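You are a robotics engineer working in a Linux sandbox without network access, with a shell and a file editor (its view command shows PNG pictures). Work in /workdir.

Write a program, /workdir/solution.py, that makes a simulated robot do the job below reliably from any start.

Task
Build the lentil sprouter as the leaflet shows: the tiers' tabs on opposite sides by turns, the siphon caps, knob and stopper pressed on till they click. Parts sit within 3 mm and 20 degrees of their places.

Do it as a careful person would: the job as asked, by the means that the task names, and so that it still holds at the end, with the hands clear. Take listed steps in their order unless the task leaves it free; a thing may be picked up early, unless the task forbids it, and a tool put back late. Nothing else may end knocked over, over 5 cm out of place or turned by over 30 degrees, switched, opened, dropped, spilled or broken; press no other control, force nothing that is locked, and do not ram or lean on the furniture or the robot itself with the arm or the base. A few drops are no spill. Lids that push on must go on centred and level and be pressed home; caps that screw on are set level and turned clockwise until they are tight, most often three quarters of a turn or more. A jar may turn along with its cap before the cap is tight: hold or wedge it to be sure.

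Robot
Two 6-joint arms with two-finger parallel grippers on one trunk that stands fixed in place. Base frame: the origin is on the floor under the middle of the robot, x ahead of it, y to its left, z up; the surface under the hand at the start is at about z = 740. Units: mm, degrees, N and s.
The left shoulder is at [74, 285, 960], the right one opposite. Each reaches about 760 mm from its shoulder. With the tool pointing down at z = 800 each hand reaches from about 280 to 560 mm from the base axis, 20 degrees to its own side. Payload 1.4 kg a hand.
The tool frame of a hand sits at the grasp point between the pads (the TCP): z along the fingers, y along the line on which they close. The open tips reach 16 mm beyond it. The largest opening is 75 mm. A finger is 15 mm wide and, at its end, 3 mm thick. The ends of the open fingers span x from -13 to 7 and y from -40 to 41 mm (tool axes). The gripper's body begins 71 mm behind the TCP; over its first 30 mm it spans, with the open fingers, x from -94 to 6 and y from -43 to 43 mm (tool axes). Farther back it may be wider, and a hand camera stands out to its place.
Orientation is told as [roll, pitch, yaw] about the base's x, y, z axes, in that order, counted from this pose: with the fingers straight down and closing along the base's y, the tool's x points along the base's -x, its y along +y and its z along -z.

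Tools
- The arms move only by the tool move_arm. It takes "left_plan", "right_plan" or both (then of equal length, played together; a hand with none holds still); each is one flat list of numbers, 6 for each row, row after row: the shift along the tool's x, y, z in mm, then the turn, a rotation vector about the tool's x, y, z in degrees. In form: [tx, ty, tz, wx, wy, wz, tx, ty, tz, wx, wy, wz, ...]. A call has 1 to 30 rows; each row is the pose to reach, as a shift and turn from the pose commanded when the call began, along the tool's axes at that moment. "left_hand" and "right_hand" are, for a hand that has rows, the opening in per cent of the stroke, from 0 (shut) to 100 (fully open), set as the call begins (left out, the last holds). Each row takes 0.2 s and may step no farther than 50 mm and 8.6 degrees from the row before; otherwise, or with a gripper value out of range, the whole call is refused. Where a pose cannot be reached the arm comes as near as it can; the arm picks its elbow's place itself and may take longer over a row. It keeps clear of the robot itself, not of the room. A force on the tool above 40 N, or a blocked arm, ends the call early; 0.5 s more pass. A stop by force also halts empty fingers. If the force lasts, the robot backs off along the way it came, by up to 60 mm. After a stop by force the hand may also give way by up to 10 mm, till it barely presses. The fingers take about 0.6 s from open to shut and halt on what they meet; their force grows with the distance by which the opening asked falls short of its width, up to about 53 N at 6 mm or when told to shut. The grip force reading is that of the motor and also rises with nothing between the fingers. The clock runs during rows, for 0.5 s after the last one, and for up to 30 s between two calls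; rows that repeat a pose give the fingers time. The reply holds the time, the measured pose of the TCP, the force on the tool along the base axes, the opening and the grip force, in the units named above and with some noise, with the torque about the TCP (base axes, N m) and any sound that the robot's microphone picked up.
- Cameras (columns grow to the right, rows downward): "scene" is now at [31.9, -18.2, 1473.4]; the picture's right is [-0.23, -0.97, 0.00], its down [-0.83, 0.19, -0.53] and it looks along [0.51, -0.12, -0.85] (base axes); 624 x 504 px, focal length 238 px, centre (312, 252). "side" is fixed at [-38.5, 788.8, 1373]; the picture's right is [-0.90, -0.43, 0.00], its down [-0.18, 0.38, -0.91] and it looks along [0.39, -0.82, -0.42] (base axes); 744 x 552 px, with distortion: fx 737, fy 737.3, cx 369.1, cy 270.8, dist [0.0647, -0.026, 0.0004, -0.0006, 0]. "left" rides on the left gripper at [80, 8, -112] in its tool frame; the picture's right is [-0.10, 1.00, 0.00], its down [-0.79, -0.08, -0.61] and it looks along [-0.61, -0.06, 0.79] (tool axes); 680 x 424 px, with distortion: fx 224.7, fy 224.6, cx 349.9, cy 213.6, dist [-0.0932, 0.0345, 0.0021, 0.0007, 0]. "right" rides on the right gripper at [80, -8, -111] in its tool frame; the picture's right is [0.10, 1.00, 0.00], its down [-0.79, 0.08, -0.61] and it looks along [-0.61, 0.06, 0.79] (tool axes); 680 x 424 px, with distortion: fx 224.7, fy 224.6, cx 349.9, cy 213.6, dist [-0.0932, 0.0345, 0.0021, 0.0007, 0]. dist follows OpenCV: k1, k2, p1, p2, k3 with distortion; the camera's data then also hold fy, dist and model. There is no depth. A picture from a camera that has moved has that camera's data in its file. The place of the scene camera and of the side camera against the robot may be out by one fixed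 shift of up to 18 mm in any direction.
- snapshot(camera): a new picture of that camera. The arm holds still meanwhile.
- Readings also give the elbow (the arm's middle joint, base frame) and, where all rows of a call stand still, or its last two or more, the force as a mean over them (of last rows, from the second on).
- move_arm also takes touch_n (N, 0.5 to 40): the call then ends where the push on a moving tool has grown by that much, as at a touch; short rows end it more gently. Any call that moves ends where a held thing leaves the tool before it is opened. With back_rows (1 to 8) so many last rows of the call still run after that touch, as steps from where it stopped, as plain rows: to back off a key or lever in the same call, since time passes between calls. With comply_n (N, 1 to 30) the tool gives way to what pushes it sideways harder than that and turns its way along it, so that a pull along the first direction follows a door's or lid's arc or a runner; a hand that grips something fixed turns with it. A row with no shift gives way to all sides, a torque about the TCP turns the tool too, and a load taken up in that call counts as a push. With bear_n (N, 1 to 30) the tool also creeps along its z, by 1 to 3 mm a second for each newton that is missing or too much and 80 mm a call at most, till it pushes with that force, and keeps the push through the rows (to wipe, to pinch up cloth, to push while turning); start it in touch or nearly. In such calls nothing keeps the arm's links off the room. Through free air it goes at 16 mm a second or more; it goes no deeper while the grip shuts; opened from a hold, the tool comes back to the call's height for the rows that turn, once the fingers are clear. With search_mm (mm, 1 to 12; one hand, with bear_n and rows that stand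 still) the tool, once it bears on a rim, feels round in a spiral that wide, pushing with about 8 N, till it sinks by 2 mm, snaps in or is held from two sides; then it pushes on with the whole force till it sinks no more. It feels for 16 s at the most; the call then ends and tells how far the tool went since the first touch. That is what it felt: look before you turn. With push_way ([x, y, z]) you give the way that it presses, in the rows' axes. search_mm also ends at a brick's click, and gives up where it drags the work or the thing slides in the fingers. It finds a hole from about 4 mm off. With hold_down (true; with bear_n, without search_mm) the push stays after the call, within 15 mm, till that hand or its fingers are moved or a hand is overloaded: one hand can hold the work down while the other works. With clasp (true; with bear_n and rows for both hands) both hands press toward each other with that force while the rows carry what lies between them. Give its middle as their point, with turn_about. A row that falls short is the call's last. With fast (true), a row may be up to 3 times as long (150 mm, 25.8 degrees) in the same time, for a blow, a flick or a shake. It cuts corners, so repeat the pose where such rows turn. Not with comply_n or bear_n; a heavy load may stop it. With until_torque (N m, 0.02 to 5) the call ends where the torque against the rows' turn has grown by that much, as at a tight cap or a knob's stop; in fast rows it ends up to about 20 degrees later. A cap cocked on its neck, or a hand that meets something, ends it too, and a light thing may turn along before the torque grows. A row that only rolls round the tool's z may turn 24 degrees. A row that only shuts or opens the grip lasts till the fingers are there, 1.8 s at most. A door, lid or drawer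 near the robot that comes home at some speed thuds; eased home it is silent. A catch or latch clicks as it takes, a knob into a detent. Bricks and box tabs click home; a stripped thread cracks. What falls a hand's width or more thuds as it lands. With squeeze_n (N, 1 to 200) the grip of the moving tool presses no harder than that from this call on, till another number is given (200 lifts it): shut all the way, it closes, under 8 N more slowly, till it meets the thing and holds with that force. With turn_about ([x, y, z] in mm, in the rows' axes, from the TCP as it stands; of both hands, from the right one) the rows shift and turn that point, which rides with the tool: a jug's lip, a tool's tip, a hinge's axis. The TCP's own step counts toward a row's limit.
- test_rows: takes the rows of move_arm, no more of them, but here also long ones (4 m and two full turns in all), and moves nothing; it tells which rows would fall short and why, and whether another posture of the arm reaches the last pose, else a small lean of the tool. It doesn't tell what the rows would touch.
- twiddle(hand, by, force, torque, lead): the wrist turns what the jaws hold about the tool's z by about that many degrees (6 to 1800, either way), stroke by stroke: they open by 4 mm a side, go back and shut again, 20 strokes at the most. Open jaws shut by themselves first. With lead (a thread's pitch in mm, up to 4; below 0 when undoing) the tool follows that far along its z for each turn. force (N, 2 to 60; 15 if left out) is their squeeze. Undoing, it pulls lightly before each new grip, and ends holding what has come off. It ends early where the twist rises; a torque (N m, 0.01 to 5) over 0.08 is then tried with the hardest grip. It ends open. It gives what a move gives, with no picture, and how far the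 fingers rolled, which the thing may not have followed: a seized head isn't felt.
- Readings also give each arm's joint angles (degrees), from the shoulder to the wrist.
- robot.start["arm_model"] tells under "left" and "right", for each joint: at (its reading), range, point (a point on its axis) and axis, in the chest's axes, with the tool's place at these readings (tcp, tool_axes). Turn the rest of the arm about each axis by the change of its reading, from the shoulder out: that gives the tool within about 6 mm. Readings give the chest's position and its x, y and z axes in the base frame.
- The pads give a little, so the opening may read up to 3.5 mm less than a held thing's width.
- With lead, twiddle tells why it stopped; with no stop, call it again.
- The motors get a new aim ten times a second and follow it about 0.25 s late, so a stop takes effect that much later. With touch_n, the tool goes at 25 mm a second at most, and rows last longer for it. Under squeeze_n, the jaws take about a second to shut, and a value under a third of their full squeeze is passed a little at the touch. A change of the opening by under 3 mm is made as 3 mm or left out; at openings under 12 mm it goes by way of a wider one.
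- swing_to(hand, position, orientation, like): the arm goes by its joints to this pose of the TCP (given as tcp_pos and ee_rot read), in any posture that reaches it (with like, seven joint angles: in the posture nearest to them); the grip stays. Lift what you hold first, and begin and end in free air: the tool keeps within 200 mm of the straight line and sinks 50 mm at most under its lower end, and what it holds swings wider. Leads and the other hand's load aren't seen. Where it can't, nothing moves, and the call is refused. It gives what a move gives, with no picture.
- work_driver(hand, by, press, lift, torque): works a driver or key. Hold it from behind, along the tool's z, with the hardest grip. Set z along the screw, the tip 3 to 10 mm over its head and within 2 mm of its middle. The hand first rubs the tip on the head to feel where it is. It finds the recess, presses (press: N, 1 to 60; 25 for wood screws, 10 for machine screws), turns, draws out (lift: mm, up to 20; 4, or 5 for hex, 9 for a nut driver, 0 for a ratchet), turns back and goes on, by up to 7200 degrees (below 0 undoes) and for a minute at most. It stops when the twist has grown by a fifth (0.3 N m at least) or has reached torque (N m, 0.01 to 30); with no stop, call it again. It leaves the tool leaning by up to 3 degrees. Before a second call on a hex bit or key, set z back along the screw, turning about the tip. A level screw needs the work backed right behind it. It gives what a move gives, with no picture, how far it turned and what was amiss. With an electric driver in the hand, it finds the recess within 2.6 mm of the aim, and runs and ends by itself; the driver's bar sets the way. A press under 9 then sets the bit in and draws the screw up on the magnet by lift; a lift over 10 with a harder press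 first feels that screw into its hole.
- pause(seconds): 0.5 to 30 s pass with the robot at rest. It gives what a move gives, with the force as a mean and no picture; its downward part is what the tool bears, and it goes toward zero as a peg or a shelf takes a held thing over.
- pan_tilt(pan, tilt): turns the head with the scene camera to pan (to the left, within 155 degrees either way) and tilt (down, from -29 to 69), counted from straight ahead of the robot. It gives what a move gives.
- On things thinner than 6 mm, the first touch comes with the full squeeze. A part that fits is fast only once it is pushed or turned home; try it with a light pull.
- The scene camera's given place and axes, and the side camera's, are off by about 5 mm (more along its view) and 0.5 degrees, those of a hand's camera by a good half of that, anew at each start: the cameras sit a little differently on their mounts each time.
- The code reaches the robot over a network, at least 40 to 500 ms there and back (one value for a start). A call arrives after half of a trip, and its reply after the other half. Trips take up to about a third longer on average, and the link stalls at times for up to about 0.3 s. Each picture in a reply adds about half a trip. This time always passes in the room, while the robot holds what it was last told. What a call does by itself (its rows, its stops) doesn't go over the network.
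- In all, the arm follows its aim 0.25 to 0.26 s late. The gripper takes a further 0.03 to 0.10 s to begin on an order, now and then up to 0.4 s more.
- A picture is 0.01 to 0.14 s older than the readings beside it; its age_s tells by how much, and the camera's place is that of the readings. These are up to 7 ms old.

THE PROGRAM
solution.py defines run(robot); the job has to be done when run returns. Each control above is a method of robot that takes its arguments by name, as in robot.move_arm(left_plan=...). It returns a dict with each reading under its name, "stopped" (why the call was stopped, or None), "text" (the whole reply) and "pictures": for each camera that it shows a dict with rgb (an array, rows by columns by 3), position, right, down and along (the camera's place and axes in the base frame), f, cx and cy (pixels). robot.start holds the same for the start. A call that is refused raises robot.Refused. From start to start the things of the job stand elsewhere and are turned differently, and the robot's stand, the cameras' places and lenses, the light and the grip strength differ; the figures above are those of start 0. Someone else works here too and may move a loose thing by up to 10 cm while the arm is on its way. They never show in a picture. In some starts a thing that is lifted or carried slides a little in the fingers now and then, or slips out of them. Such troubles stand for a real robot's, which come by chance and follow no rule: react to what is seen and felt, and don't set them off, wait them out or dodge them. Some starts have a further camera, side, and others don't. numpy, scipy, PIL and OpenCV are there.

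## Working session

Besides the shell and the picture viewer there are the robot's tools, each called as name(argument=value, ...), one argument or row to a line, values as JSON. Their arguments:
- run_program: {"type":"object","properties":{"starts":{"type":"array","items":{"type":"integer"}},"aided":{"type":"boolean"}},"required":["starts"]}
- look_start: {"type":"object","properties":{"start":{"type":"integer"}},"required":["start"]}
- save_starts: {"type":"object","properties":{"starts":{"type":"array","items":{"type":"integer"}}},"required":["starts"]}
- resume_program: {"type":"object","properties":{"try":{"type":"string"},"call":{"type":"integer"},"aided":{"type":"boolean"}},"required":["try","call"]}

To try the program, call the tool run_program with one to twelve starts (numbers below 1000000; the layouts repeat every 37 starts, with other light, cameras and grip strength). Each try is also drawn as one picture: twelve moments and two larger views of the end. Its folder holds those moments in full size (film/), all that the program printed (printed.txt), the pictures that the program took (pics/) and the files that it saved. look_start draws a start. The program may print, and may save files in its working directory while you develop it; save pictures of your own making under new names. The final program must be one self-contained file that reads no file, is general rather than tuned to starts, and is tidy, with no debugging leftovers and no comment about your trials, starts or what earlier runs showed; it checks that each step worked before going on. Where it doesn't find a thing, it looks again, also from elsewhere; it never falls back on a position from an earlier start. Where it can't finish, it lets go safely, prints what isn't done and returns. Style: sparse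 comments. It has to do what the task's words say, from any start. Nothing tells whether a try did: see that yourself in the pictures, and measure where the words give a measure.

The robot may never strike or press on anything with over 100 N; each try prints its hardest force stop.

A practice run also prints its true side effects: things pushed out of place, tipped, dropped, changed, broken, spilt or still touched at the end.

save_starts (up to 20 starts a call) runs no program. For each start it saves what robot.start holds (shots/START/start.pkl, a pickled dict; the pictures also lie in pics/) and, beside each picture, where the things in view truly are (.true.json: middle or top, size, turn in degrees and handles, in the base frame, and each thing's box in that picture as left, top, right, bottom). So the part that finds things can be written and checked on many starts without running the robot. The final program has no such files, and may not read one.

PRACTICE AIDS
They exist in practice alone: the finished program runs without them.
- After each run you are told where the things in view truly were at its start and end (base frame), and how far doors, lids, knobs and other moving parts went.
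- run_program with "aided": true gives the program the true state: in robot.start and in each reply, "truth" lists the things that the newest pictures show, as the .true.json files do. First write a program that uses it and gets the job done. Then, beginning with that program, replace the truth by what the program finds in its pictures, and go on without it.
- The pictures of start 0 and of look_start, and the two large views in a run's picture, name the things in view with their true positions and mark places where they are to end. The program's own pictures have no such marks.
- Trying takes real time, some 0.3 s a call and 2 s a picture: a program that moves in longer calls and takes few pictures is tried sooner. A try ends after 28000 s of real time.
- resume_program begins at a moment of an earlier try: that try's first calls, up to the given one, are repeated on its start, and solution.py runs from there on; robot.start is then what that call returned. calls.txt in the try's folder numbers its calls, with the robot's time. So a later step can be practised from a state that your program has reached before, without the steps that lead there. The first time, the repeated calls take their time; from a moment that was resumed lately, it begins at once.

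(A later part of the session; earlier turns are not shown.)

```bash
cd /workdir && cat src/h_build.py
```

```text
# ---------------------------------------------------------------- the job

TRIES = 6
# Push fits: where the foot of the part enters (x, z on what takes it), and how far it then sinks.
FITS = {CAP: (24.0, 29.5, 19.5), KNOB: (0.0, 24.0, 14.0), STOPPER: (35.0, 20.5, 9.0)}


class Builder(Handler):
    def __init__(self, robot):
        super().__init__(robot)
        self.ready, self.troubles, self.doubts = False, 0, []

    def take_stock(self):
        self.get_bearings()
        self.main = self.active = self.nearest(self.bowl)
        views = self.survey(self.main)
        self.find(views, self.parts)
        if not all(part.mark for part in self.parts):
            views += self.survey(self.main)
            self.find(views, self.parts)
        self.review(views)
        self.room.forget()
        for view in views:
            self.room.carve(view, 800)
        self.room.find_table()
        self.room.update(self.parts)
        for part in self.parts[1:5]:
            for view in views if part.mark else ():
                self.find_turn(view, part)
        self.ready = True

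    def prospects(self, spot):
        """How well each loose part could be taken in its turn, with the stack growing at spot."""
        merits = {}
        for part, height in zip(self.parts[1:], (50, 86, 122, 158, 158, 158, 158, 182, 200)):
            self.parts[0] = Part('stack', Kind(66, height, [(66, 0)], (0, 0, 0)), None)
            self.parts[0].put(shift(*spot))
            if part.mark and not part.built:
                merits[part] = np.clip(self.rate(self.main, part.pose @ holds(part), part).max(), 0, 190)
        self.parts[0] = self.bowl
        return merits

    def make_room(self):
        """Moves away the parts that the stack would shut in as it grows."""
        for part, merit in self.prospects(self.bowl.spot).items():
            if merit < 130 and part.mark and self.rate(self.main, part.pose @ holds(part), part).max() > merit + 30:
                log('make room', part.name, merit)  # dev
                self.locate(part)
                self.rearrange(part)

    def place_bowl(self):
        """Brings the bowl nearer if it stands where the arm is too stretched for fine work."""
        arm, bowl = self.main, self.bowl
        self.locate(bowl)

        def strain(spot):
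            return 1.5 * max(norm((spot - origin(arm.base))[:2]) - 460, 0)

        def worth(spot):
            return sum(self.prospects(spot).values()) - strain(spot)

        if strain(bowl.spot) > 100:
            spots = self.sites(bowl)[:, :3]
            gains = np.array([worth(spot) for spot in spots]) - worth(bowl.spot)
            log('bowl sites', spots, gains)  # dev
            better = gains > 35
            if better.any():
                targets, costs = shift(*spots[better].T) @ bowl.attitude, -gains[better]
                merit, hold = self.choose(arm, bowl, targets, costs)
                if np.isfinite(merit):
                    self.take(arm, bowl, hold)
                    self.set_down(arm, self.aim(arm, targets, costs))
                    self.locate(bowl)
        bowl.built = True

    def hover(self, seats, costs, back=0.0):
        """Holds the load over the best of the seats on the stack's top part, and sees that this is still there."""
        arm, top = self.main, self.stack[-1]
        for _ in range(3):
            before = shift(*top.mark.point)
            seat = self.aim(arm, before @ seats, costs)
            tool = seat @ inverse(arm.grip)
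            above = lifted(shift(*-back * heading(bearing(tool[:3, 0]))) @ tool, RISE)
            self.travel(arm, above, then=tool)
            view = self.look(arm)
            if top.seen is not view:
                if not self.inspect(arm, top):
                    raise Failed(f'the {top.name} is not in sight')
                if norm(top.mark.point - origin(before)) < 3:
                    self.travel(arm, above, then=tool)
                    view = self.look(arm)
            if norm(top.mark.point - origin(before)) < 8:
                self.measure_load(arm, view)
                return shift(*top.mark.point) @ inverse(before) @ seat, view
        raise Failed('the stack does not stay in its place')

    def find_way_in(self, entry, sink, play):
        """Pokes about entry, always where the opening is likeliest to be, until the held part sinks in."""
        arm = self.main
        arm.clicked = False
        big, pokes = arm.held.kind.big, np.zeros((0, 3))
        offsets = np.column_stack(grid(np.arange(-7, 7.1, 0.5), np.arange(-7, 7.1, 0.5), [0]))
        chance = np.exp(-norm(offsets) / 1.2)
        covers = norm(offsets[:, None] - offsets) < play
        for attempt in range(12):
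            goal = shift(*offsets[np.argmax(covers @ chance)]) @ entry @ inverse(arm.grip)
            for height in (13, 8, 4):
                if height < arm.pose[2, 3] - goal[2, 3] + 4:
                    arm.go(lifted(goal, height), 6)
            arm.lower(lifted(goal, -sink - 3), 4, 2)
            reached = origin(arm.pose @ arm.grip - entry)
            if -4 < reached[2] < -0.8 and not big:
                arm.lower(lifted(arm.pose, -sink - 3), 10, 2)
                reached = origin(arm.pose @ arm.grip - entry)
            log('poke', offsets[np.argmax(covers @ chance)], reached)  # dev
            pokes = np.vstack([pokes, reached])
            # The shallowest poke tells how high the rim truly is.
            inside = pokes[:, 2] < (min(attempt / 2 - 2.5, -1) if big else np.clip(pokes[:, 2].max(), 0, 6) - 5)
            if inside[-1] or arm.clicked:
                return
            chance = np.exp(-norm(offsets) / 1.2)
            for poke, went_in in zip(pokes, inside):
                chance *= np.where(norm((offsets - poke)[:, :2]) < play, 5 if went_in else 0.15, 1)
            arm.go(lifted(arm.pose, max(9 - reached[2], 5)))
        raise Failed(f'the {arm.held.name} does not go in')

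    def straighten(self, middle, pressed=False):
        """Nested parts have play: slides the top one, whose middle this is, toward the bowl's axis."""
        arm = self.main
        way = (self.bowl.mark.point - middle) * [1, 1, 0]
        # After a push the middle is less sure, and the soft wrist drags nothing along until it is lifted.
        length, raised = min(norm(way) - 1.2 * pressed, 3), lifted(arm.pose, 2 * pressed)
        if length < 0.7:
            return
        for _ in range(4):
            if arm.pose[2, 3] < raised[2, 3] - 0.8:
                arm.go(raised)
        goal = shift(*way * length / norm(way)) @ raised
        for _ in range(3):
            if norm(origin(arm.pose - goal)[:2]) > 0.7:
                arm.go(goal)
        log('straighten', way, origin(arm.pose - goal))  # dev

    def is_nested(self, part, seat):
        if norm(part.mark.point - origin(seat)) > 10:
            return False
        self.cover(part.seen, part)
        fit = fit_part(part.seen, part, part.pose, (3, 3, 3, 3, 3))
        miss = origin(fit.motion @ part.pose - seat)
        log('nested', miss, 'tilt', fit.tilt, 'q %.2f' % fit.quality, 'yaw %.1f of %.1f' % (part.yaw, bearing(seat[:3, 0]))); side(self, part.name, self.stack[-1].name, 'bowl')  # dev
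        highest = miss[2] + part.kind.radius * norm((fit.motion @ part.pose)[:2, 2])
        return highest < 3.6 and norm(miss) < 4.5 and abs(wrap(part.yaw - bearing(seat[:3, 0]))) < 7

    def stack_on(self, part):
        arm, beneath = self.main, self.stack[-1]
        yaw = self.room.depth - 90 if beneath is self.bowl else beneath.yaw + (0 if part is self.lid else 180)
        place = shift(z=beneath.kind.height - NEST) @ turn(Z, yaw)
        # Where the wrist can't turn far enough, the part is set on at another turn and taken again.
        seats, costs = place @ turn(Z, TURNS), np.where(TURNS == 0, 0, 100 + np.abs(TURNS))
        if not self.troubles:
            self.make_room()
        for _ in range(7):
            self.locate(part)
            if self.is_nested(part, shift(*beneath.mark.point) @ place):
                part.built = True
                return self.stack.append(part)
            if self.fetch(part, seats, costs):
                seat, _ = self.hover(seats, costs)
                save_state(self, 'over_' + part.name.split()[0])  # dev
                self.find_way_in(lifted(seat, NEST), NEST, 2.0)
                # A part that is let go comes to rest about a millimetre farther from the wrist.
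                middle, wrist = origin(arm.pose @ arm.grip), origin(arm.pose @ shift(z=-120))
                self.straighten(middle + heading(bearing(middle - wrist)))
                seat[:2, 3] = self.let_go(arm)[:2, 3]
                part.put(seat, 3, 0.5)
                arm.rise(RISE)
        raise Failed(f'the {part.name} does not sit right')

    def press_on(self, part):
        base = self.stack[-1]
        x, z, sink = FITS[part.kind]
        for _ in range(7):
            self.locate(part)
            if part.upright and not part.on_table and norm((part.mark.point - origin(base.pose @ shift(x)))[:2]) < 4.5:
                if not any(self.press_top(part) for _ in range(3)):
                    self.doubts.append(f'the {part.name} was pressed hard, but no click was heard')
                part.built = True
            elif self.fetch(part, base.attitude @ shift(x, 0, z - sink) @ turn(Z, TURNS), 0 * TURNS):
                self.push_in(part)
            if part.built:
                side(self, part.name, base.name)  # dev
                return
        raise Failed(f'the {part.name} does not click on')

    def push_in(self, part):
        arm, base = self.main, self.stack[-1]
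        x, z, sink = FITS[part.kind]
        seat, view = self.hover(base.attitude @ shift(x, 0, z - sink) @ turn(Z, TURNS), 0 * TURNS, 8)
        hole = self.find_turn(view, base) if part.kind is CAP else None
        entry = lifted(seat, sink)
        log('entry', None if hole is None else hole - origin(base.pose @ shift(x, 0, z)))  # dev
        entry[:3, 3] = origin(base.pose @ shift(x, 0, z)) if hole is None else hole
        self.entry = entry; save_state(self, 'over_' + part.name.split()[-1])  # dev
        self.find_way_in(entry, sink, 1.5)
        if not arm.clicked:
            arm.push(30, sink)
        log('pushed', arm.clicked, origin(arm.pose @ arm.grip - entry))  # dev
        part.built = arm.clicked
        if part.built:
            self.straighten(base.mark.point + origin(arm.pose @ arm.grip - entry), pressed=True)
        slid = (self.let_go(arm) - entry)[:3, 3] * [1, 1, 0]
        base.put(base.pose, 2, 0.4)
        part.put(shift(*slid - [0, 0, sink]) @ entry, 3, 3)
        arm.rise(RISE)

    def press_top(self, part):
        """Presses a part home with the shut fingertips; tells whether it clicked."""
        arm, top = self.main, origin(part.pose @ shift(z=part.kind.height))
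        yaw, lean = grid(TURNS, np.arange(0, 51, 5))
        # A leaning finger touches with its front corner.
        poses = tool_pose(top, yaw, lean) @ shift(-1 - 5.5 * ramp(lean, 0, 5), 0, -TIP)
        room = self.clearance(arm, lifted(poses, -3), 0, [part])
        merit = 15 * np.minimum(room, 8) + 20 * np.minimum(arm.reach(poses, lifted(poses, RISE)), 5) - lean
        goal = poses[np.argmax(merit - self.bad_luck(poses))]
        self.travel(arm, lifted(goal, RISE), 0, then=goal)
        self.look(arm)
        arm.go(lifted(goal, 20))
        arm.clicked = False
        arm.lower(lifted(goal, -12), 4, 2)
        arm.push(34, FITS[part.kind][2])
        log('pressed top', arm.clicked, origin(arm.pose - goal))  # dev
        arm.go(lifted(arm.pose, 30), 8)
        return arm.clicked

    def add_cap(self):
        """Takes first a cap that has gone astray, lest it be built in, or else the one nearest the growing stack."""
        def leisure(cap):
            return norm(cap.spot - self.bowl.spot) - 40 * cap.lying - 1000 * (not cap.on_table) if cap.mark else -np.inf

        self.press_on(min((cap for cap in self.caps if not cap.built), key=leisure))

    def free_hand(self):
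        """Backs off from what the hand was doing, and puts down what it holds."""
        arm = self.active
        if not arm.held and arm.gap < 30:
            arm.set_gap(30)
        if self.clearance(arm, arm.pose, arm.gap) < 25 or arm.pose[2, 3] < TABLE + 90:
            arm.rise(RISE)
        if arm.held:
            upright = (arm.pose @ arm.grip)[2, 2] > 0.9
            self.set_down(arm, self.aim(arm, *self.table_targets(arm.held, upright)))

    def withdraw(self):
        self.free_hand()
        self.park(self.active)

    def attempt(self, step):
        """Tries a step, and counts how often in a row something has gone wrong."""
        try:
            if self.troubles:
                self.free_hand()
            step()
            self.troubles = 0
        except (Failed, ValueError, cv2.error) as trouble:
            print(f'Trouble: {trouble}.')
            log('TROUBLE', trouble, '' if isinstance(trouble, Failed) else traceback.format_exc()); side(self, *[p.name for p in self.parts if not p.mark], 'xx')  # dev
            self.troubles += 1
            if self.last_goal is not None:
                self.bad_goals.append(self.last_goal)
        return not self.troubles

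    def to_do(self):
        """The steps that are left, in the leaflet's order."""
        steps = [('finding the parts', self.take_stock, self.ready),
                 ('placing the bowl', self.place_bowl, self.bowl.built)]
        caps = sum(cap.built for cap in self.caps)
        for count, tier in enumerate(self.tiers):
            steps += [(f'stacking the {tier.name}', partial(self.stack_on, tier), tier.built),
                      (f'pressing a cap into the {tier.name}', self.add_cap, caps > count)]
        steps += [('putting the lid on', partial(self.stack_on, self.lid), self.lid.built)]
        steps += [(f'pressing the {part.name} on', partial(self.press_on, part), part.built)
                  for part in (self.knob, self.stopper)]
        return {name: step for name, step, done in steps if not done}

    def build(self):
        for _ in range(40):
            if not self.to_do() or self.troubles >= TRIES:
                break
            name = next(iter(self.to_do()))  # dev
            self.attempt(next(iter(self.to_do().values())))
            if not self.troubles: log('DONE', name); save_state(self, 'done%d' % (11 - len(self.to_do())))  # dev
        if not any(self.attempt(self.withdraw) for _ in range(TRIES)):
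            print('The hand could not be drawn back.')
        for doubt in self.doubts:
            print(f'Not sure: {doubt}.')
        print(f"Not done: {', '.join(self.to_do())}." if self.to_do() else 'The sprouter is built.')
```

```bash
cd /workdir && cat src/g_hands.py
```

```text
# ---------------------------------------------------------------- handling

RISE = 40.0
TURNS = np.arange(-180, 180, 10.0)


def pinch(top, yaw, lean, depth):
    """The tool pose whose fingertips lie about the plumb line through top and reach down by depth."""
    pose = tool_pose(top, yaw, lean) @ shift(0, 0, 3 - TIP)
    return lifted(pose, top[..., 2] - depth - carry(pose, finger_piece(0, 1, 0))[..., 2].min(-1))


def holds(part, skews=(0, 10, -10, 20, -20)):
    """The ways to take a part as it stands or lies, as tool poses in its own axes."""
    kind = part.kind
    if part.upright:
        yaw, lean, side = grid(TURNS, np.arange(-5, 56, 5), (-1, 1) if kind.wall else (0,))
        top = np.array([0, 0, kind.hold_top])
        if kind.wall:
            # The flat pads have to lie evenly on the curved wall.
            back = (kind.hold_depth - 6) / 2 * (np.tan(np.radians(42 - lean)) - np.tan(np.radians(lean)))
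            top = top + (side * (kind.wall + 1.7))[:, None] * heading(yaw + 90) - back[:, None] * heading(yaw)
        return pinch(top, yaw, lean, kind.hold_depth)
    if not part.lying:
        return inverse(part.pose) @ pinch(part.mark.point, *grid(TURNS, np.arange(-30, 56, 5)), kind.height - 6)
    way, skew, lean = grid((0, 90, 180, 270), skews, np.arange(-30, 49, 6))
    along = bearing(part.attitude[:3, 2]) + skew
    top = part.middle + (1.5 * (way % 180 == 0))[:, None] * heading(along)
    keep = (way % 180 == 0) | (lean % 12 == 0) & (lean > -10)
    return (inverse(part.pose) @ pinch(top, along + way, lean, kind.radius - 1.5))[keep]


def squared(part, tool):
    """The pose of a part once it is gripped: the pads turn a lying one into line."""
    skew = wrap(4 * (bearing(tool[..., :3, 1]) - bearing(part.attitude[:3, 2]))) / 4
    return shift(*part.middle) @ turn(Z, skew * part.lying) @ shift(*-part.middle) @ part.pose


class Handler(Workcell):
    def use(self, arm):
        if self.active is not arm:
            self.park(self.active)
            self.active = arm
        if not arm.calibrated:
            self.survey(arm)

    def close_looks(self, arm, part):
        """Up to four views of a part from near by, each from another side."""
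        tried = []
        while len(tried) < 4 and part.mark:
            poses, distance, swing, lean, room = self.viewpoints(arm, part.middle, (200, 230, 260, 300, 350), (8, 16))
            if not len(poses):
                return
            merit = np.minimum(room, 25) * 6 - distance / 2 - np.abs(swing) / 5 - self.bad_luck(poses)
            if part.upright and not (part.kind is STOPPER and part.tumbled):
                merit -= np.maximum(lean, 10)
            else:
                facing = (origin(poses @ arm.mount) - part.middle) @ part.attitude[:3, 2] / distance
                merit -= 150 * np.abs(np.abs(facing) - 0.7)
            for earlier in tried:
                merit += np.minimum(np.abs(swing - earlier), 45) * 2
            tried.append(swing[np.argmax(merit)])
            self.travel(arm, poses[np.argmax(merit)], None if arm.held or arm.gap > 20 else STROKE)
            view = self.look(arm)
            if part.mark:
                yield view

    def inspect(self, arm, part):
        """Looks until it is known how the part lies and is turned."""
        views = []
        for view in self.close_looks(arm, part):
            views.append(view)
            if not part.kind.big:
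                if len(views) > 1 and self.confirm(views, part):
                    return True
            elif part.seen is view or (part.kind.hole and self.find_tilt(view, part)):
                if part.built or not part.kind.hole or self.find_turn(view, part, 0.27 - 0.05 * len(views)) is not None:
                    return True
        return False

    def confirm(self, views, part):
        """Settles from close views whether a small part stands or lies, and which end is which."""
        for view in views:
            self.cover(view, part)
        misfit, pose = self.posture(views, part, part.spot)
        log('  confirm', part.name, '%.2f' % misfit, origin(pose @ shift(z=part.kind.height / 2)) - part.middle, pose[2, 2], part.attitude[2, 2])  # dev
        if misfit > 0.45:
            return False
        if part.lying or abs(pose[2, 2]) < 0.9:
            part.put(pose, 3)
            part.tumbled = True
        trust = sum(self.right_way(view, part) for view in views)
        if part.kind is STOPPER and not part.tumbled:
            trust += 4 * part.attitude[2, 2]
        if trust < 0:
            part.put(part.flipped, 3)
        return abs(trust) > 0.9 - 0.15 * len(views)

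    def look_over(self, arm, target):
        """Two steep views of a place, from different sides."""
        views = []
        for swing_wish in (-35, 35):
            poses, distance, swing, lean, room = self.viewpoints(arm, target, (210, 250, 300, 350), (8, 16))
            if len(poses):
                merit = np.minimum(room, 25) * 6 - distance / 2 - np.abs(swing - swing_wish) - 2 * np.maximum(lean, 5)
                self.travel(arm, poses[np.argmax(merit - self.bad_luck(poses))], STROKE)
                views.append(self.look(arm))
        return views

    def examine(self, part):
        """Inspects a part with the main arm or, failing that, with the other one if that is nearer."""
        self.use(self.main)
        if part.mark and self.inspect(self.main, part):
            return True
        if not part.mark or self.nearest(part) is self.main:
            return False
        self.use(self.nearest(part))
        seen = part.mark and self.inspect(self.active, part)
        self.use(self.main)
        return seen

    def locate(self, part):
        arm, top = self.main, self.stack[-1]
        for _ in range(3):
            if self.examine(part):
                return self.room.update([part])
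            part.mark = None
            views = self.look_over(arm, top.middle) if top.built else []
            if part.last_spot is not None and norm((part.last_spot - top.middle)[:2]) > 60:
                views += self.look_over(arm, np.append(part.last_spot[:2], TABLE))
            views += self.survey(arm)
            self.find(views, [other for other in self.parts if not other.built])
            for view in views:
                self.cover(view)
                self.room.carve(view, 800)
        raise Failed(f'the {part.name} is not to be found')

    def bad_luck(self, poses):
        """A cost for poses like those at which something went wrong."""
        cost = np.zeros(len(poses))
        for goal in self.bad_goals:
            near = norm(origin(poses - goal)) < 40
            cost += 60 * near * (np.trace(poses[:, :3, :3] @ goal[:3, :3].T, axis1=1, axis2=2) > 1 + 2 * np.cos(0.4))
        return cost

    def rate(self, arm, poses, part, least=1.5):
        """How easily the hand takes or leaves a part at each tool pose; minus infinity where it can't."""
        keys = np.round(1000 * poses.reshape(-1, 16) + 0.123).astype(int)
        _, first, spread = np.unique(keys, axis=0, return_index=True, return_inverse=True)
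        unique = poses.reshape(-1, 4, 4)[first]
        merit = np.full(len(unique), -np.inf)
        reach = arm.reach(unique, lifted(unique, RISE))
        usable = np.flatnonzero((reach > 0) & (np.abs(unique[:, 2, 1]) < 0.5))
        stages = (0, part.kind.width), (0, part.kind.opening), (RISE / 2, part.kind.opening)
        for first in range(0, len(usable), 500):
            batch = usable[first:first + 500]
            room = np.min([self.clearance(arm, lifted(unique[batch], up), gap, [part]) for up, gap in stages], 0)
            ease = 60 * np.log(np.clip(room, 1, 14)) + 30 * np.minimum(room - 1, 0)
            merit[batch] = np.where(room > least, ease, -np.inf) + 20 * np.log(np.minimum(reach[batch], 15) + 2)
        merit -= self.bad_luck(unique)
        return merit[spread.ravel()].reshape(poses.shape[:-2])

    def choose(self, arm, part, targets, costs):
        """The best hold by which the part can be taken and left at one of the targets, and its merit."""
        ways = holds(part)
        picks = part.pose @ ways
        own = part.distance(carry(picks, hand_balls(part.kind.opening)[0])) - hand_balls(part.kind.opening)[1]
        merit = self.rate(arm, picks, part) + np.where(own.min(-1) > 2, 8 * np.minimum(own.min(-1), 5), -np.inf)
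        ways, merit = ways[np.isfinite(merit)], merit[np.isfinite(merit)]
        if not len(ways):
            return -np.inf, None
        lean = -np.degrees(np.arcsin(np.clip(ways[:, 2, 0], -1, 1)))
        merit -= part.upright * np.abs(lean - 12) * (0.4 if part.kind.big else 1.0)
        grips = inverse(squared(part, part.pose @ ways)) @ part.pose @ ways
        merit -= 3 * norm(to_twist(inverse(grips) @ ways)[:, 3:])
        total = merit + self.rate(arm, targets[:, None] @ grips, part) - costs[:, None]
        way = np.argmax(total.max(0))
        target = np.argmax(total[:, way])  # dev
        log('choose', arm.name, part.name, len(ways), 'merit %.0f of %.0f, cost %.0f' % (merit[way], total.max(), costs[target]), 'lean %.0f' % -np.degrees(np.arcsin((part.pose @ ways[way])[2, 0])), arm.joints(part.pose @ ways[way]), arm.joints(targets[target] @ ways[way]))  # dev
        return total.max(), ways[way]

    def take(self, arm, part, hold):
        kind, planned = part.kind, part.pose

        def look_again():
            view = self.look(arm)
            missing = not part.mark or (kind.big and part.seen is not view and self.in_view(view, part) > 0.7)
            if missing or norm(origin(part.pose - planned)) > 8:
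                raise Failed(f'the {part.name} is not where it was')

        self.travel(arm, lifted(planned @ hold, RISE), kind.opening, then=planned @ hold)
        for height in (kind.hold_depth + 5, 0):
            look_again()
            if not arm.approach(shift(*origin(part.pose - planned)) @ lifted(planned @ hold, height)):
                raise Failed(f'something is in the way of the {part.name}')
        look_again()
        pose = squared(part, arm.pose)
        arm.set_gap(0, 4)
        if not kind.width / 2 < arm.gap < (kind.height if abs(hold[2, 1]) > 0.7 else kind.width) + 3:
            raise Failed(f'the fingers missed the {part.name}')
        arm.held, arm.grip = part, inverse(arm.pose) @ pose
        arm.grip[1, 3] = inverse(hold)[1, 3] if kind.wall else -arm.grip[1, 2] * kind.height / 2
        part.mark, part.built = None, False
        log('grip', part.name, to_twist(hold @ arm.grip))  # dev
        arm.rise(RISE)

    def aim(self, arm, targets, costs):
        """The best of the targets for the part in the hand."""
        merit = self.rate(arm, targets @ inverse(arm.grip), arm.held, least=-1.5) - costs
        if not np.isfinite(merit.max()):
            raise Failed(f'there is no way to put the {arm.held.name} down')
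        return targets[np.argmax(merit)]

    def measure_load(self, arm, view):
        """Where the part truly hangs in the fingers."""
        part = arm.held
        self.cover(view, part)
        pose = arm.pose @ arm.grip
        if part.kind is TIER:
            view.hide(carry(pose, TAB), 3)
        if part.kind.big:
            fit = fit_part(view, part, pose, (3, 3, 5, 1.5, 1.5), (12, 8, 5, 2.5, 2.5))
        else:
            # Only the ends are of use: the flanks lie against the fingers or mirror what is below.
            across = arm.pose[:3, 1]
            fit = Fit(view, [carry(pose, part.kind.body)], part.colour, (0.5, 0.5, 5), (10, 6, 3, 2.5), 80,
                      usable=lambda points: np.abs((points - origin(pose)) @ across) < 0.55 * part.kind.radius)
        log('  held', part.name, type(fit).__name__, 'shown %.2f q %.2f' % (fit.shown, fit.quality), fit.shift, fit.tilt)  # dev
        if fit.quality > 0.45:
            arm.grip = inverse(arm.pose) @ fit.motion @ pose

    def let_go(self, arm):
        part, pose = arm.held, arm.pose @ arm.grip
        arm.set_gap(part.kind.opening, 4)
        arm.held = None
        return pose

    def sites(self, part, count=8):
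        """Free places on the table that the main arm reaches with ease."""
        spots = self.room.cells[::3, ::3].reshape(-1, 3) + [0, 0, 6]
        reach = norm((spots - origin(self.main.base))[:, :2])
        spots = spots[(reach > 220) & (reach < 560) & self.room.on_table(spots, part.kind.radius + 30)]
        free = np.min([self.room.distance(spots)] + [other.distance(spots) for other in self.standing()
                                                      if other is not part], 0) - part.kind.radius
        merit = np.minimum(free, 90) - np.abs(norm((spots - origin(self.main.base))[:, :2]) - 350) / 3
        merit -= 150 * ramp(self.room.bare(spots) - part.kind.radius, 25, 5)
        merit[free < 15] = -np.inf
        sites = []
        while len(sites) < count and np.isfinite(merit.max()):
            sites.append((*spots[np.argmax(merit), :2], TABLE, merit.max()))
            merit[norm(spots - spots[np.argmax(merit)]) < 45] = -np.inf
        return np.reshape(sites, (-1, 4))

    def table_targets(self, part, upright):
        """Poses on the table, with their costs; a lying part is to be stood up, or else laid where that can be done."""
        sites, kind = self.sites(part), part.kind
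        if not len(sites):
            raise Failed('there is no free place on the table')
        index, yaw = grid(range(len(sites)), TURNS)
        sites = sites[index.astype(int)]

        def tilted(*tilts):
            poses = [resting(kind, sites, yaw, tilt) for tilt in tilts]
            return np.concatenate(poses), np.concatenate([2 * tilt - sites[:, 3] / 2 for tilt in tilts])

        if upright:
            return tilted(0)
        (stands, stand_costs), (lays, lay_costs) = tilted(12, 18, 24), tilted(90, 105, 120)
        laid = Part(part.name, kind, part.colour)
        laid.put(lays[0])
        ways = holds(laid, (0,))
        ease = self.rate(self.main, tilted(24)[0][:, None] @ ways, part).max(0)
        ease = ease[ease > 0] + self.rate(self.main, tilted(90)[0][:, None] @ ways[ease > 0], part)
        lay_costs += np.tile(570 - np.maximum(ease.max(1, initial=0), self.random.uniform(0, 100, len(sites))), 3)
        return np.concatenate([stands, lays]), np.append(stand_costs, lay_costs)

    def set_down(self, arm, target):
        part = arm.held
        self.travel(arm, lifted(target @ inverse(arm.grip), RISE), then=target @ inverse(arm.grip))
        self.look(arm)
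        tool = target @ inverse(arm.grip)
        arm.go(lifted(tool, 22))
        arm.lower(lifted(tool, -12), 4, 2)
        log('set down', origin(arm.pose @ arm.grip - target)); side(self, part.name)  # dev
        if arm.pose[2, 3] > tool[2, 3] + 12:
            raise Failed(f'something is in the way under the {part.name}')
        pose = self.let_go(arm)
        middle, axis = origin(pose @ shift(z=part.kind.height / 2)), pose[:3, 2]
        if axis[2] > 0.8:
            part.put(shift(*pose[:2, 3], TABLE) @ turn(Z, bearing(pose[:3, 0])))
        else:
            part.put(resting(part.kind, np.append(middle[:2], TABLE), bearing(axis), 90))
        arm.rise(RISE)
        side(self, part.name)  # dev

    def rearrange(self, part):
        """Stands a part up, or moves it to where the main arm can work with it."""
        targets, costs = self.table_targets(part, part.upright)
        for arm in sorted(self.arms, key=lambda arm: arm is not self.main):
            if arm is not self.active:
                self.park(self.active)
            merit, hold = self.choose(arm, part, targets, costs)
            if np.isfinite(merit):
                self.use(arm)
                self.take(arm, part, hold)
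                return self.set_down(arm, self.aim(arm, targets, costs))
        raise Failed(f'neither hand can take the {part.name}')

    def fetch(self, part, seats, costs):
        """Takes a part into the main hand so that it can be left at one of the seats on the stack.

        Where that can't be done as the part lies, it is only rearranged, and this gives False.
        """
        if part.upright:
            merit, hold = self.choose(self.main, part, shift(*self.stack[-1].mark.point) @ seats, costs)
            if np.isfinite(merit):
                self.take(self.main, part, hold)
                return True
        self.rearrange(part)
        return False
```

```bash
cd /workdir && cat src/c_arm.py; sed -n 1,125p src/d_parts.py
```

```text
# ---------------------------------------------------------------- arms

STROKE = 75.0
TIP = 16.0
# Sections of a finger: z, x of its back edge (the front edge is at 7), thickness.
FINGER = np.array([(TIP, -4.5, 2.5), (-12, -30, 7), (-35, -56, 15), (-47, -96, 19), (-70, -96, 23)])
# Joint offsets; shift and turn of the arm's base; shift and turn of the camera about the TCP.
ERROR_SPREAD = np.repeat([2.5, 2.5, 8.0, 1.0, 0.3, 0.4], 3)
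# Newton millimetres for each degree by which a joint trails its command.
STIFFNESS = np.array([8000, 8000, 7000, 200, 200, 200])
# How much the camera's pose may differ from the model in any one picture.
WOBBLE_SPREAD = np.repeat([0.7, 0.15], 3)
# How far the fingertips' outline seems shifted when the camera sits as it should.
MOUNT_BIAS = np.array([0.0, 0.0, -1.6])


def finger_piece(index, side, gap):
    return np.array([(x, side * (gap / 2 + y), z) for z, back, thick in FINGER[index:index + 2]
                     for x in (back, 7) for y in (0, thick)])


def hand_balls(gap):
    """Centres (tool axes) and radii of balls that cover the hand, with some slack away from the tips."""
    balls = []
    for z in (16, 11, 6, 0, -6, -12, -20, -28, -35, -47, -60):
        back, thick = (np.interp(-z, -FINGER[:, 0], FINGER[:, k]) for k in (1, 2))
        balls += [(x, side * (gap / 2 + y), z, (TIP - z) / 20) for side in (-1, 1) for y in (0, thick)
                  for x in np.linspace(back, 7, 3 if z > -10 else 5)]
    balls += [(x, y, z, 20) for x in (-78, -44, -10) for y in (-28, 0, 28) for z in (-84, -110)]
    balls += [(x, y, -120, 20) for x in (30, 60, 86) for y in (-12, 12)]
    balls = np.array(balls, float)
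    return balls[:, :3], balls[:, 3]


class Arm:
    def __init__(self, robot, name):
        self.robot, self.name = robot, name
        self.side = 1 if name == 'left' else -1
        points = np.array(robot.start['arm_model'][name]['point']) + np.round(robot.start['chest position'])
        self.base = shift(points[0, 0], points[0, 1], points[1, 2])
        self.mount = (turn(Z, 5.6 * self.side) @ shift(80.4, 0, -111.55 - 0.45 * self.side)
                      @ turn(Y, -37.7) @ turn(Z, 90))
        self.expected = np.zeros(18)
        self.errors = np.zeros(18)
        self.wobble = np.eye(4)
        self.tint = table_tint(robot.start['pictures'][name]['rgb'])
        self.calibrated = self.clicked = False
        self.held = self.grip = None
        self.note(robot.start)

    def note(self, reply):
        roll, pitch, yaw = reply[self.name + '_ee_rot']
        self.read = shift(*reply[self.name + '_tcp_pos']) @ turn(Z, yaw) @ turn(Y, pitch) @ turn(X, roll) @ turn(Y, 180)
        self.force = np.array(reply[self.name + '_contact_force'], float)
        self.gap = reply[self.name + '_finger_gap']
        self.reply = reply

    def read_joints(self, read):
        return solve_joints(inverse(self.base) @ read)

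    def true_base(self):
        return self.base @ from_twist(self.errors[6:12])

    def camera(self, q, errors):
        tool = self.base @ from_twist(errors[..., 6:12]) @ links(q + errors[..., :6])[3]
        return tool @ from_twist(errors[..., 12:]) @ self.mount

    def joints(self, pose):
        """What the joints have to read for the tool to be truly at pose."""
        return solve_joints(inverse(self.true_base()) @ pose @ inverse(self.wobble)) - self.errors[:6]

    def pose_at(self, q):
        return self.true_base() @ links(q + self.errors[:6])[3] @ self.wobble

    @property
    def q(self):
        return self.read_joints(self.read)

    @property
    def pose(self):
        return self.pose_at(self.q)

    @property
    def leaning(self):
        return 'leant on' in self.reply['text']

    def slack(self, q):
        """Degrees left to the nearest joint limit; on a stretched arm the wrist bends less far."""
        wrist = JOINT_HIGH[3] - q[..., 3] - self.errors[3] - 0.3 * np.maximum(55 - q[..., 2], 0)
        return np.nan_to_num(np.minimum(np.minimum(q - JOINT_LOW, JOINT_HIGH - q).min(-1), wrist), nan=-90.0)

    def reach(self, *poses):
        return np.min([self.slack(self.joints(pose)) for pose in poses], 0)

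    def rise(self, height):
        """Straight up, as far as the joints allow."""
        path = self.joints(lifted(self.pose, np.arange(8, height + 7, 8).clip(0, height)))
        path = path[np.minimum.accumulate(self.slack(path)) > min(self.slack(self.q), 0) - 3]
        if len(path):
            self.play(path)

    def balls(self, pose, gap):
        points, radii = hand_balls(gap)
        q = np.nan_to_num(self.joints(pose)) + self.errors[:6]
        elbow, end, wrist, _ = (self.true_base() @ frame for frame in links(q))
        limb = [carry(elbow, [(-60, 0, 60), (-60, 0, 150)]), carry(wrist, [(0, 0, 0), (0, 0, 35)]),
                carry(end, [(0, 0, 0), (-35, 0, WRIST), (-72, 0, WRIST)])]
        return np.concatenate([carry(pose, points)] + limb, -2), np.append(radii, [45, 45, 42, 42, 48, 42, 36])

    def rows(self, path, since=None):
        """The plan that leads through joint readings, counted from where the tool is read to be, or from since."""
        if not np.isfinite(path).all():
            raise Failed('a pose is out of reach')
        rows = to_twist(inverse(self.read if since is None else since) @ self.base @ links(np.asarray(path))[3])
        for before, row in zip(rows[:, 3:], rows[1:, 3:]):
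            if norm(row - before) > 180:
                row *= 1 - 360 / norm(row)
        return {self.name + '_plan': rows.round(3).ravel().tolist()}

    def admits(self, path):
        """Whether the robot lets the arm go this way, clear of its own body."""
        try:
            text = self.robot.test_rows(**self.rows(path))['text']
        except self.robot.Refused as refusal:  # dev
            log('TEST REFUSED', refusal); return False  # dev
        except self.robot.Refused:
            return False
        if 'fall short' in text: log('NOT ADMITTED' if 'would meet' in text else 'short', text[:200])  # dev
        return 'would meet' not in text

    def play(self, path, gap=None, since=None, **options):
        """Moves through joint readings, one a row; tells why it was stopped, if it was."""
        if gap is not None:
            options[self.name + '_hand'] = float(np.clip(100 * gap / STROKE, 0, 100))
        try:
            self.note(self.robot.move_arm(**self.rows(path, since), **options))
        except self.robot.Refused as refusal:
            raise Failed(f'a move was refused: {refusal}')
        self.clicked |= any(sound in str(self.reply.get('heard')) for sound in ('snap', 'click'))
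        log('  play', self.name, len(path), options, '->', origin(self.pose), 'err', to_twist(inverse(self.base @ links(path[-1])[3]) @ self.read), 'F', self.force, 'gap', self.gap, self.reply['stopped'], self.reply.get('heard'), [l for l in self.reply['text'].split('\n') if not l.startswith(('time_s', 'left_', 'right_', 'chest', 'head', 'truth', 'heard', 'stopped', 'left joints', 'right joints'))])  # dev
        if self.reply.get('heard'): log('HEARD', self.reply['heard'])  # dev
        if self.reply['stopped'] and 'touch_n' not in options: log('STOPPED', self.reply['stopped'])  # dev
        if self.held and gap is None and self.gap < self.held.kind.width / 2:
            lost, self.held = self.held, None
            lost.last_spot = origin(self.pose)
            raise Failed(f'the {lost.name} slipped out of the fingers')
        if 'out of reach' in self.reply['text'] and self.miss(path[-1]) > 8:
            raise Failed('the arm cannot get there')
        return self.reply['stopped']

    def miss(self, q):
        """How far the tool is from where these joint readings would have it, in millimetres at arm's length."""
        twist = to_twist(inverse(self.base @ links(q)[3]) @ self.read)
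        return max(norm(twist[:3]), 3 * norm(twist[3:]))

    def go(self, goal, pace=15.0, rest=0, **options):
        """A straight move of about pace millimetres a row."""
        start = self.pose
        twist = to_twist(inverse(start) @ goal)
        count = int(np.clip(np.ceil(max(norm(twist[:3]) / pace, norm(twist[3:]) / 5)), 1, 30 - rest))
        shares = np.minimum(np.arange(1, count + rest + 1) / count, 1)
        return self.play(self.joints(start @ from_twist(shares[:, None] * twist)), **options)

    def lower(self, goal, touch=5.0, pace=4.0):
        """Goes down to goal; False if something is in the way. Friction can feel like a touch, so it tries again."""
        for _ in range(6):
            height = self.pose[2, 3]
            touched = self.go(goal, pace, touch_n=touch)
            if self.leaning:
                raise Failed('the arm touches something')
            if not touched:
                return True
            if height - self.pose[2, 3] < 1.0:
                break
        return False

    def approach(self, goal):
        """Goes down to goal and makes up for what it misses, in part at last, as a stretched arm overshoots."""
        free = self.lower(goal, pace=6)
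        for share, slack in ((1, 1.5), (0.4, 3.5), (0.4, 3.5)):
            miss = origin(self.pose - goal)
            if norm(miss) > slack and (free or share == 1):
                free = self.lower(shift(*(1 - share) * miss) @ goal)
        return self.pose[2, 3] < goal[2, 3] + (7 if free else 4)

    def push(self, most, travel):
        """Pushes straight down, harder step by step, until something clicks; ends without force.

        The wrist is far softer than the shoulder, so each joint is led by its own share of the force.
        """
        line, commanded = self.pose, self.read
        for force in np.arange(5, 1.6 * most, 2.5):
            q = self.joints(shift(z=self.pose[2, 3] - line[2, 3] - 0.5) @ line)
            levers = np.degrees((self.pose_at(q + 0.01 * np.eye(6))[:, 2, 3] - self.pose_at(q)[2, 3]) / 0.01)
            aim = q - force * levers / STIFFNESS
            if not self.slack(aim) > -10:
                break
            stopped = self.play([aim], since=commanded)
            commanded = self.read if stopped else self.base @ links(aim)[3]
            log('    push', force, 'lead', aim - self.q, 'off', origin(self.pose - line), 'F', self.force)  # dev
            if stopped or self.clicked or self.force[2] > most or line[2, 3] - self.pose[2, 3] > travel + force / 2.5:
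                break
        # Under load the joints read deeper than the tool is, so it may take more than one step to ease off.
        for _ in range(3):
            self.play(np.linspace(self.read_joints(commanded), self.q, 5)[1:], since=commanded)
            commanded = self.base @ links(self.joints(lifted(self.pose, -self.force[2] / 4)))[3]
            if self.force[2] < 5:
                break

    def set_gap(self, gap, rows=3, **options):
        self.play(np.tile(self.q, (rows, 1)), gap, **options)

    def follow(self, path, gap=None):
        """Runs along a finely sampled path of joint readings, starting and ending gently."""
        poses = links(path)[3]
        steps = to_twist(inverse(poses[:-1]) @ poses[1:])
        length = np.append(0, np.cumsum(np.maximum(norm(steps[:, :3]) / 36, norm(steps[:, 3:]) / 6) + 1e-6))
        calls = int(np.ceil(length[-1] / 19))
        count = int(np.ceil(1.4 * length[-1] / calls)) + 1
        share = np.append(np.arange(1, count + 1) / count, 1)
        share = share - 0.4 * np.sin(2 * np.pi * share) / (2 * np.pi)
        for call in range(calls):
            places = (call + share) * length[-1] / calls
            rows = np.stack([np.interp(places, length, joint) for joint in path.T], -1)
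            if self.play(rows, gap) or self.leaning or self.miss(rows[-1]) > 18:
                return False
        return True

    def snapshot(self):
        view = View(self.robot.snapshot(camera=self.name)['pictures'][self.name], self.tint)
        view.arm, view.q = self, self.read_joints(view.pose @ inverse(self.mount))
        view.gap = self.gap
        return view

    def measure_mount(self, views):
        """The open fingertips show how the camera sits on the hand."""
        shifts = []
        for view in views:
            placed, view.pose = view.pose, self.mount
            view.hidden[:] = 0
            tips = [finger_piece(0, side, view.gap) for side in (-1, 1)]
            fit = Fit(view, tips, 'black', [4, 4, 4], (12, 8, 4, 2.5, 2.5), usable=lambda points: points[:, 2] > -8)
            view.pose = placed
            if fit.quality > 0.6:
                shifts.append(fit.shift)
        if shifts:
            self.errors[12:15] = self.expected[12:15] = MOUNT_BIAS - np.median(shifts, 0)
        log('mount', self.name, np.array(shifts))  # dev
        return bool(shifts)


class Mark:
    """A place that stays the same from picture to picture."""

    def __init__(self, point, spread):
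        self.point, self.expected, self.spread = np.array(point, float), np.array(point, float), np.array(spread, float)


class Calibration:
    """Least squares over all sightings, for the arms' errors and the places of the marks."""

    def __init__(self, arms):
        self.arms, self.sightings = arms, []

    def add(self, view, seen):
        axes = view.pose[:3, :3]
        points = np.array([(point - origin(view.pose)) @ axes for _, point, _ in seen])
        covariances = np.array([axes.T @ covariance @ axes + 0.1 ** 2 * np.eye(3) for _, _, covariance in seen])
        view.sighting = dict(arm=view.arm, q=view.q, marks=[mark for mark, _, _ in seen], points=points,
                             covariances=covariances, wobble=np.zeros(6), weights=np.ones(len(seen)))
        self.sightings.append(view.sighting)

    def solve(self, rounds=3):
        marks = list({id(mark): mark for sighting in self.sightings for mark in sighting['marks']}.values())
        first = {id(mark): 36 + 3 * k for k, mark in enumerate(marks)}
        expected = np.concatenate([arm.expected for arm in self.arms] + [mark.expected for mark in marks])
        prior = np.concatenate([ERROR_SPREAD] * 2 + [mark.spread for mark in marks]) ** -2.0
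        for round_ in range(rounds + 1):
            state = np.concatenate([arm.errors for arm in self.arms] + [mark.point for mark in marks])
            normal, pull = np.diag(prior), prior * (expected - state)
            for sighting in self.sightings:
                slope, miss, trust = self.linearise(sighting, reweigh=round_ > 0)
                columns = np.concatenate([18 * self.arms.index(sighting['arm']) + np.arange(18)]
                                         + [first[id(mark)] + np.arange(3) for mark in sighting['marks']])
                normal[np.ix_(columns, columns)] += slope.T @ trust @ slope
                pull[columns] += slope.T @ trust @ miss
            if round_ < rounds:
                state = state + np.linalg.solve(normal, pull)
                for k, arm in enumerate(self.arms):
                    arm.errors = state[18 * k:18 * k + 18]
                for mark in marks:
                    mark.point = state[first[id(mark)]:][:3]

    @staticmethod
    def linearise(sighting, reweigh):
        arm, count = sighting['arm'], len(sighting['marks'])
        cameras = arm.camera(sighting['q'], arm.errors + np.vstack([np.zeros(18), 0.01 * np.eye(18)]))
        cameras = np.concatenate([cameras, cameras[0] @ from_twist(0.01 * np.eye(6))])
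        local = carry(inverse(cameras), [mark.point for mark in sighting['marks']]).reshape(25, -1)
        slope, miss = (local[1:] - local[0]).T / 0.01, sighting['points'].ravel() - local[0]
        sway = slope[:, 18:] * WOBBLE_SPREAD ** 2 @ slope[:, 18:].T
        for k, covariance in enumerate(sighting['covariances']):
            rows = slice(3 * k, 3 * k + 3)
            if reweigh:
                surprise = miss[rows] @ np.linalg.solve(covariance + sway[rows, rows], miss[rows])
                sighting['weights'][k] = 1 / (1 + (surprise / 12) ** 2)
            sway[rows, rows] += covariance / sighting['weights'][k] + (1 / sighting['weights'][k] - 1) * 0.2 * np.eye(3)
        trust = np.linalg.inv(sway)
        sighting['wobble'] = WOBBLE_SPREAD ** 2 * (slope[:, 18:].T @ trust @ miss)
        sighting['miss'] = miss - slope[:, 18:] @ sighting['wobble']  # dev
        return np.hstack([slope[:, :18], np.kron(np.eye(count), cameras[0, :3, :3].T)]), miss, trust


# ---------------------------------------------------------------- parts

class Kind:
    def __init__(self, radius, height, rings, hold, wall=None, floor=0.0, hole=None, spigot=()):
        self.radius, self.height, self.wall, self.floor, self.hole = radius, height, wall, floor, hole
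        self.hold_top, self.hold_depth, self.width = hold
        self.opening = max(self.width + 15, 24)
        self.big = radius > 30
        self.body, self.nested_body = (np.vstack([circle(r, z, 72 if self.big else 32) for r, z in shown])
                                       for shown in ([*spigot, *rings], rings))
        self.hull = np.vstack([circle(radius, z, 24 if self.big else 6) for z in (0, height)])


# Rings are (radius, z). A hold is the top of what the fingers take, how deep they reach, and its width.
# A hole is (x, z, radius) in the part's axes, whose x points to the tab or the filler neck.
BOWL = Kind(60, 50, [(59.1, 2.3), (58.8, 22.6), (56.3, 50.7)], (50, 20, 7), wall=52.0, floor=5)
TIER = Kind(55, 42, [(54.5, 5.6), (54.6, 42)], (42, 20, 3), wall=52.0, floor=10, hole=(24.0, 29.5, 2.8),
            spigot=[(49, 0)])
LID = Kind(55, 11, [(54.9, 7.0), (54.9, 10.0)], (24, 10, 9), floor=10, hole=(35.0, 20.5, 6.5))
CAP = Kind(9, 22, [(8.3, 0.6), (8.75, 20.7), (7.5, 22.2)], (22, 14, 17))
KNOB = Kind(13, 28, [(12.5, 0.4), (12.9, 26), (11.75, 27.7)], (28, 17, 25))
STOPPER = Kind(10.5, 23, [(5.8, 0), (9.5, 8.3), (10.3, 13), (9, 22.8)], (23, 11, 20))
TAB = np.column_stack(grid((54, 76), (-6, 6), (12, 37)))
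TIER.hull = np.vstack([TIER.hull, TAB])
# How deep a tier or the lid nests in what is under it.
NEST = 6.0
VENTS = circle(40.0, LID.floor, 18)[3:16]


class Part:
    def __init__(self, name, kind, colour):
        self.name, self.kind, self.colour = name, kind, colour
        self.mark = self.attitude = self.seen = self.last_spot = None
        self.turn_known = self.built = self.tumbled = False
        self.ground, self.turns = TABLE, 0.0

    def put(self, pose, across=30.0, up=1.5):
        """Places the part anew, with how far that may be out; the height is sure on the table."""
        self.mark, self.attitude = Mark(origin(pose), (across, across, up)), shift(*-origin(pose)) @ pose
        self.ground = self.middle[2] - (self.kind.radius if self.lying else self.kind.height / 2)
        if abs(self.ground - TABLE) < 1:
            self.mark.spread[2] = 0.2
        self.last_spot, self.turns = self.spot, 0.0

    @property
    def pose(self):
        return shift(*self.mark.point) @ self.attitude

    @property
    def middle(self):
        return origin(self.pose @ shift(z=self.kind.height / 2))

    @property
    def spot(self):
        return np.append(self.middle[:2], self.ground)

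    @property
    def yaw(self):
        return bearing(self.attitude[:3, 0])

    def turned(self, yaw):
        return self.attitude @ turn(Z, yaw - self.yaw)

    @property
    def upright(self):
        return self.attitude[2, 2] > 0.9

    @property
    def lying(self):
        return abs(self.attitude[2, 2]) < 0.9

    @property
    def flipped(self):
        return self.pose @ shift(z=self.kind.height) @ turn(X, 180)

    @property
    def on_table(self):
        return self.ground < TABLE + 4

    def body(self):
        return carry(self.pose, self.kind.body if self.on_table else self.kind.nested_body)

    def distance(self, points):
        """From points to the part, which is taken as a few rings and upright or lying cylinders."""
        kind = self.kind
        x, y, z = np.moveaxis((points - self.mark.point) @ self.attitude[:3, :3], -1, 0)

        def solid(across, top):
            beyond = np.maximum(z - top, -z)
            return np.where((across > 0) | (beyond > 0), np.hypot(np.maximum(across, 0), np.maximum(beyond, 0)),
                            np.maximum(across, beyond))

        out = np.hypot(x, y)
        pieces = [solid(out - kind.radius, max(kind.floor - 7, 1) if kind.wall else kind.height)]
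        if kind.wall:
            pieces.append(solid(np.maximum(out - kind.radius, kind.wall - out), kind.height))
        if kind is TIER and self.turn_known:
            pieces += [solid(np.maximum(np.abs(x - 65) - 10, np.abs(y) - 6), 40), solid(np.hypot(x - 24, y) - 5, 29)]
        elif kind is TIER:
            pieces.append(solid(out - 75, 40))
        elif kind is LID:
            pieces.append(solid(np.hypot(x - 34, y) - 11, 21) if self.turn_known else solid(out - 47, 21))
            pieces.append(solid(out - 5, 24))
        return np.min(pieces, 0)


def fit_part(view, part, pose, spread, reaches=(6, 4, 2.5, 2.5)):
    """The lid is measured by its vents where enough of them show; all else by its outline."""
    if part.kind is LID and part.turn_known:
        fit = SpotFit(view, pose, VENTS, spread)
        if fit.quality > 0.8:
            return fit
    shape = part.kind.body if part.on_table or not part.mark else part.kind.nested_body
    return Fit(view, [carry(pose, shape)], part.colour, spread, reaches, 160 if part.kind.big else 48)


def resting(kind, spot, yaw, tilt):
    """The pose of a part that touches the ground, with its middle over spot and its top tilted toward yaw."""
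    height = kind.height / 2 * np.abs(np.cos(np.radians(tilt))) + kind.radius * np.sin(np.radians(tilt))
    middle = shift(spot[..., 0], spot[..., 1], spot[..., 2] + height)
    return middle @ turn(Z, yaw) @ turn(Y, tilt) @ shift(z=-kind.height / 2)
```

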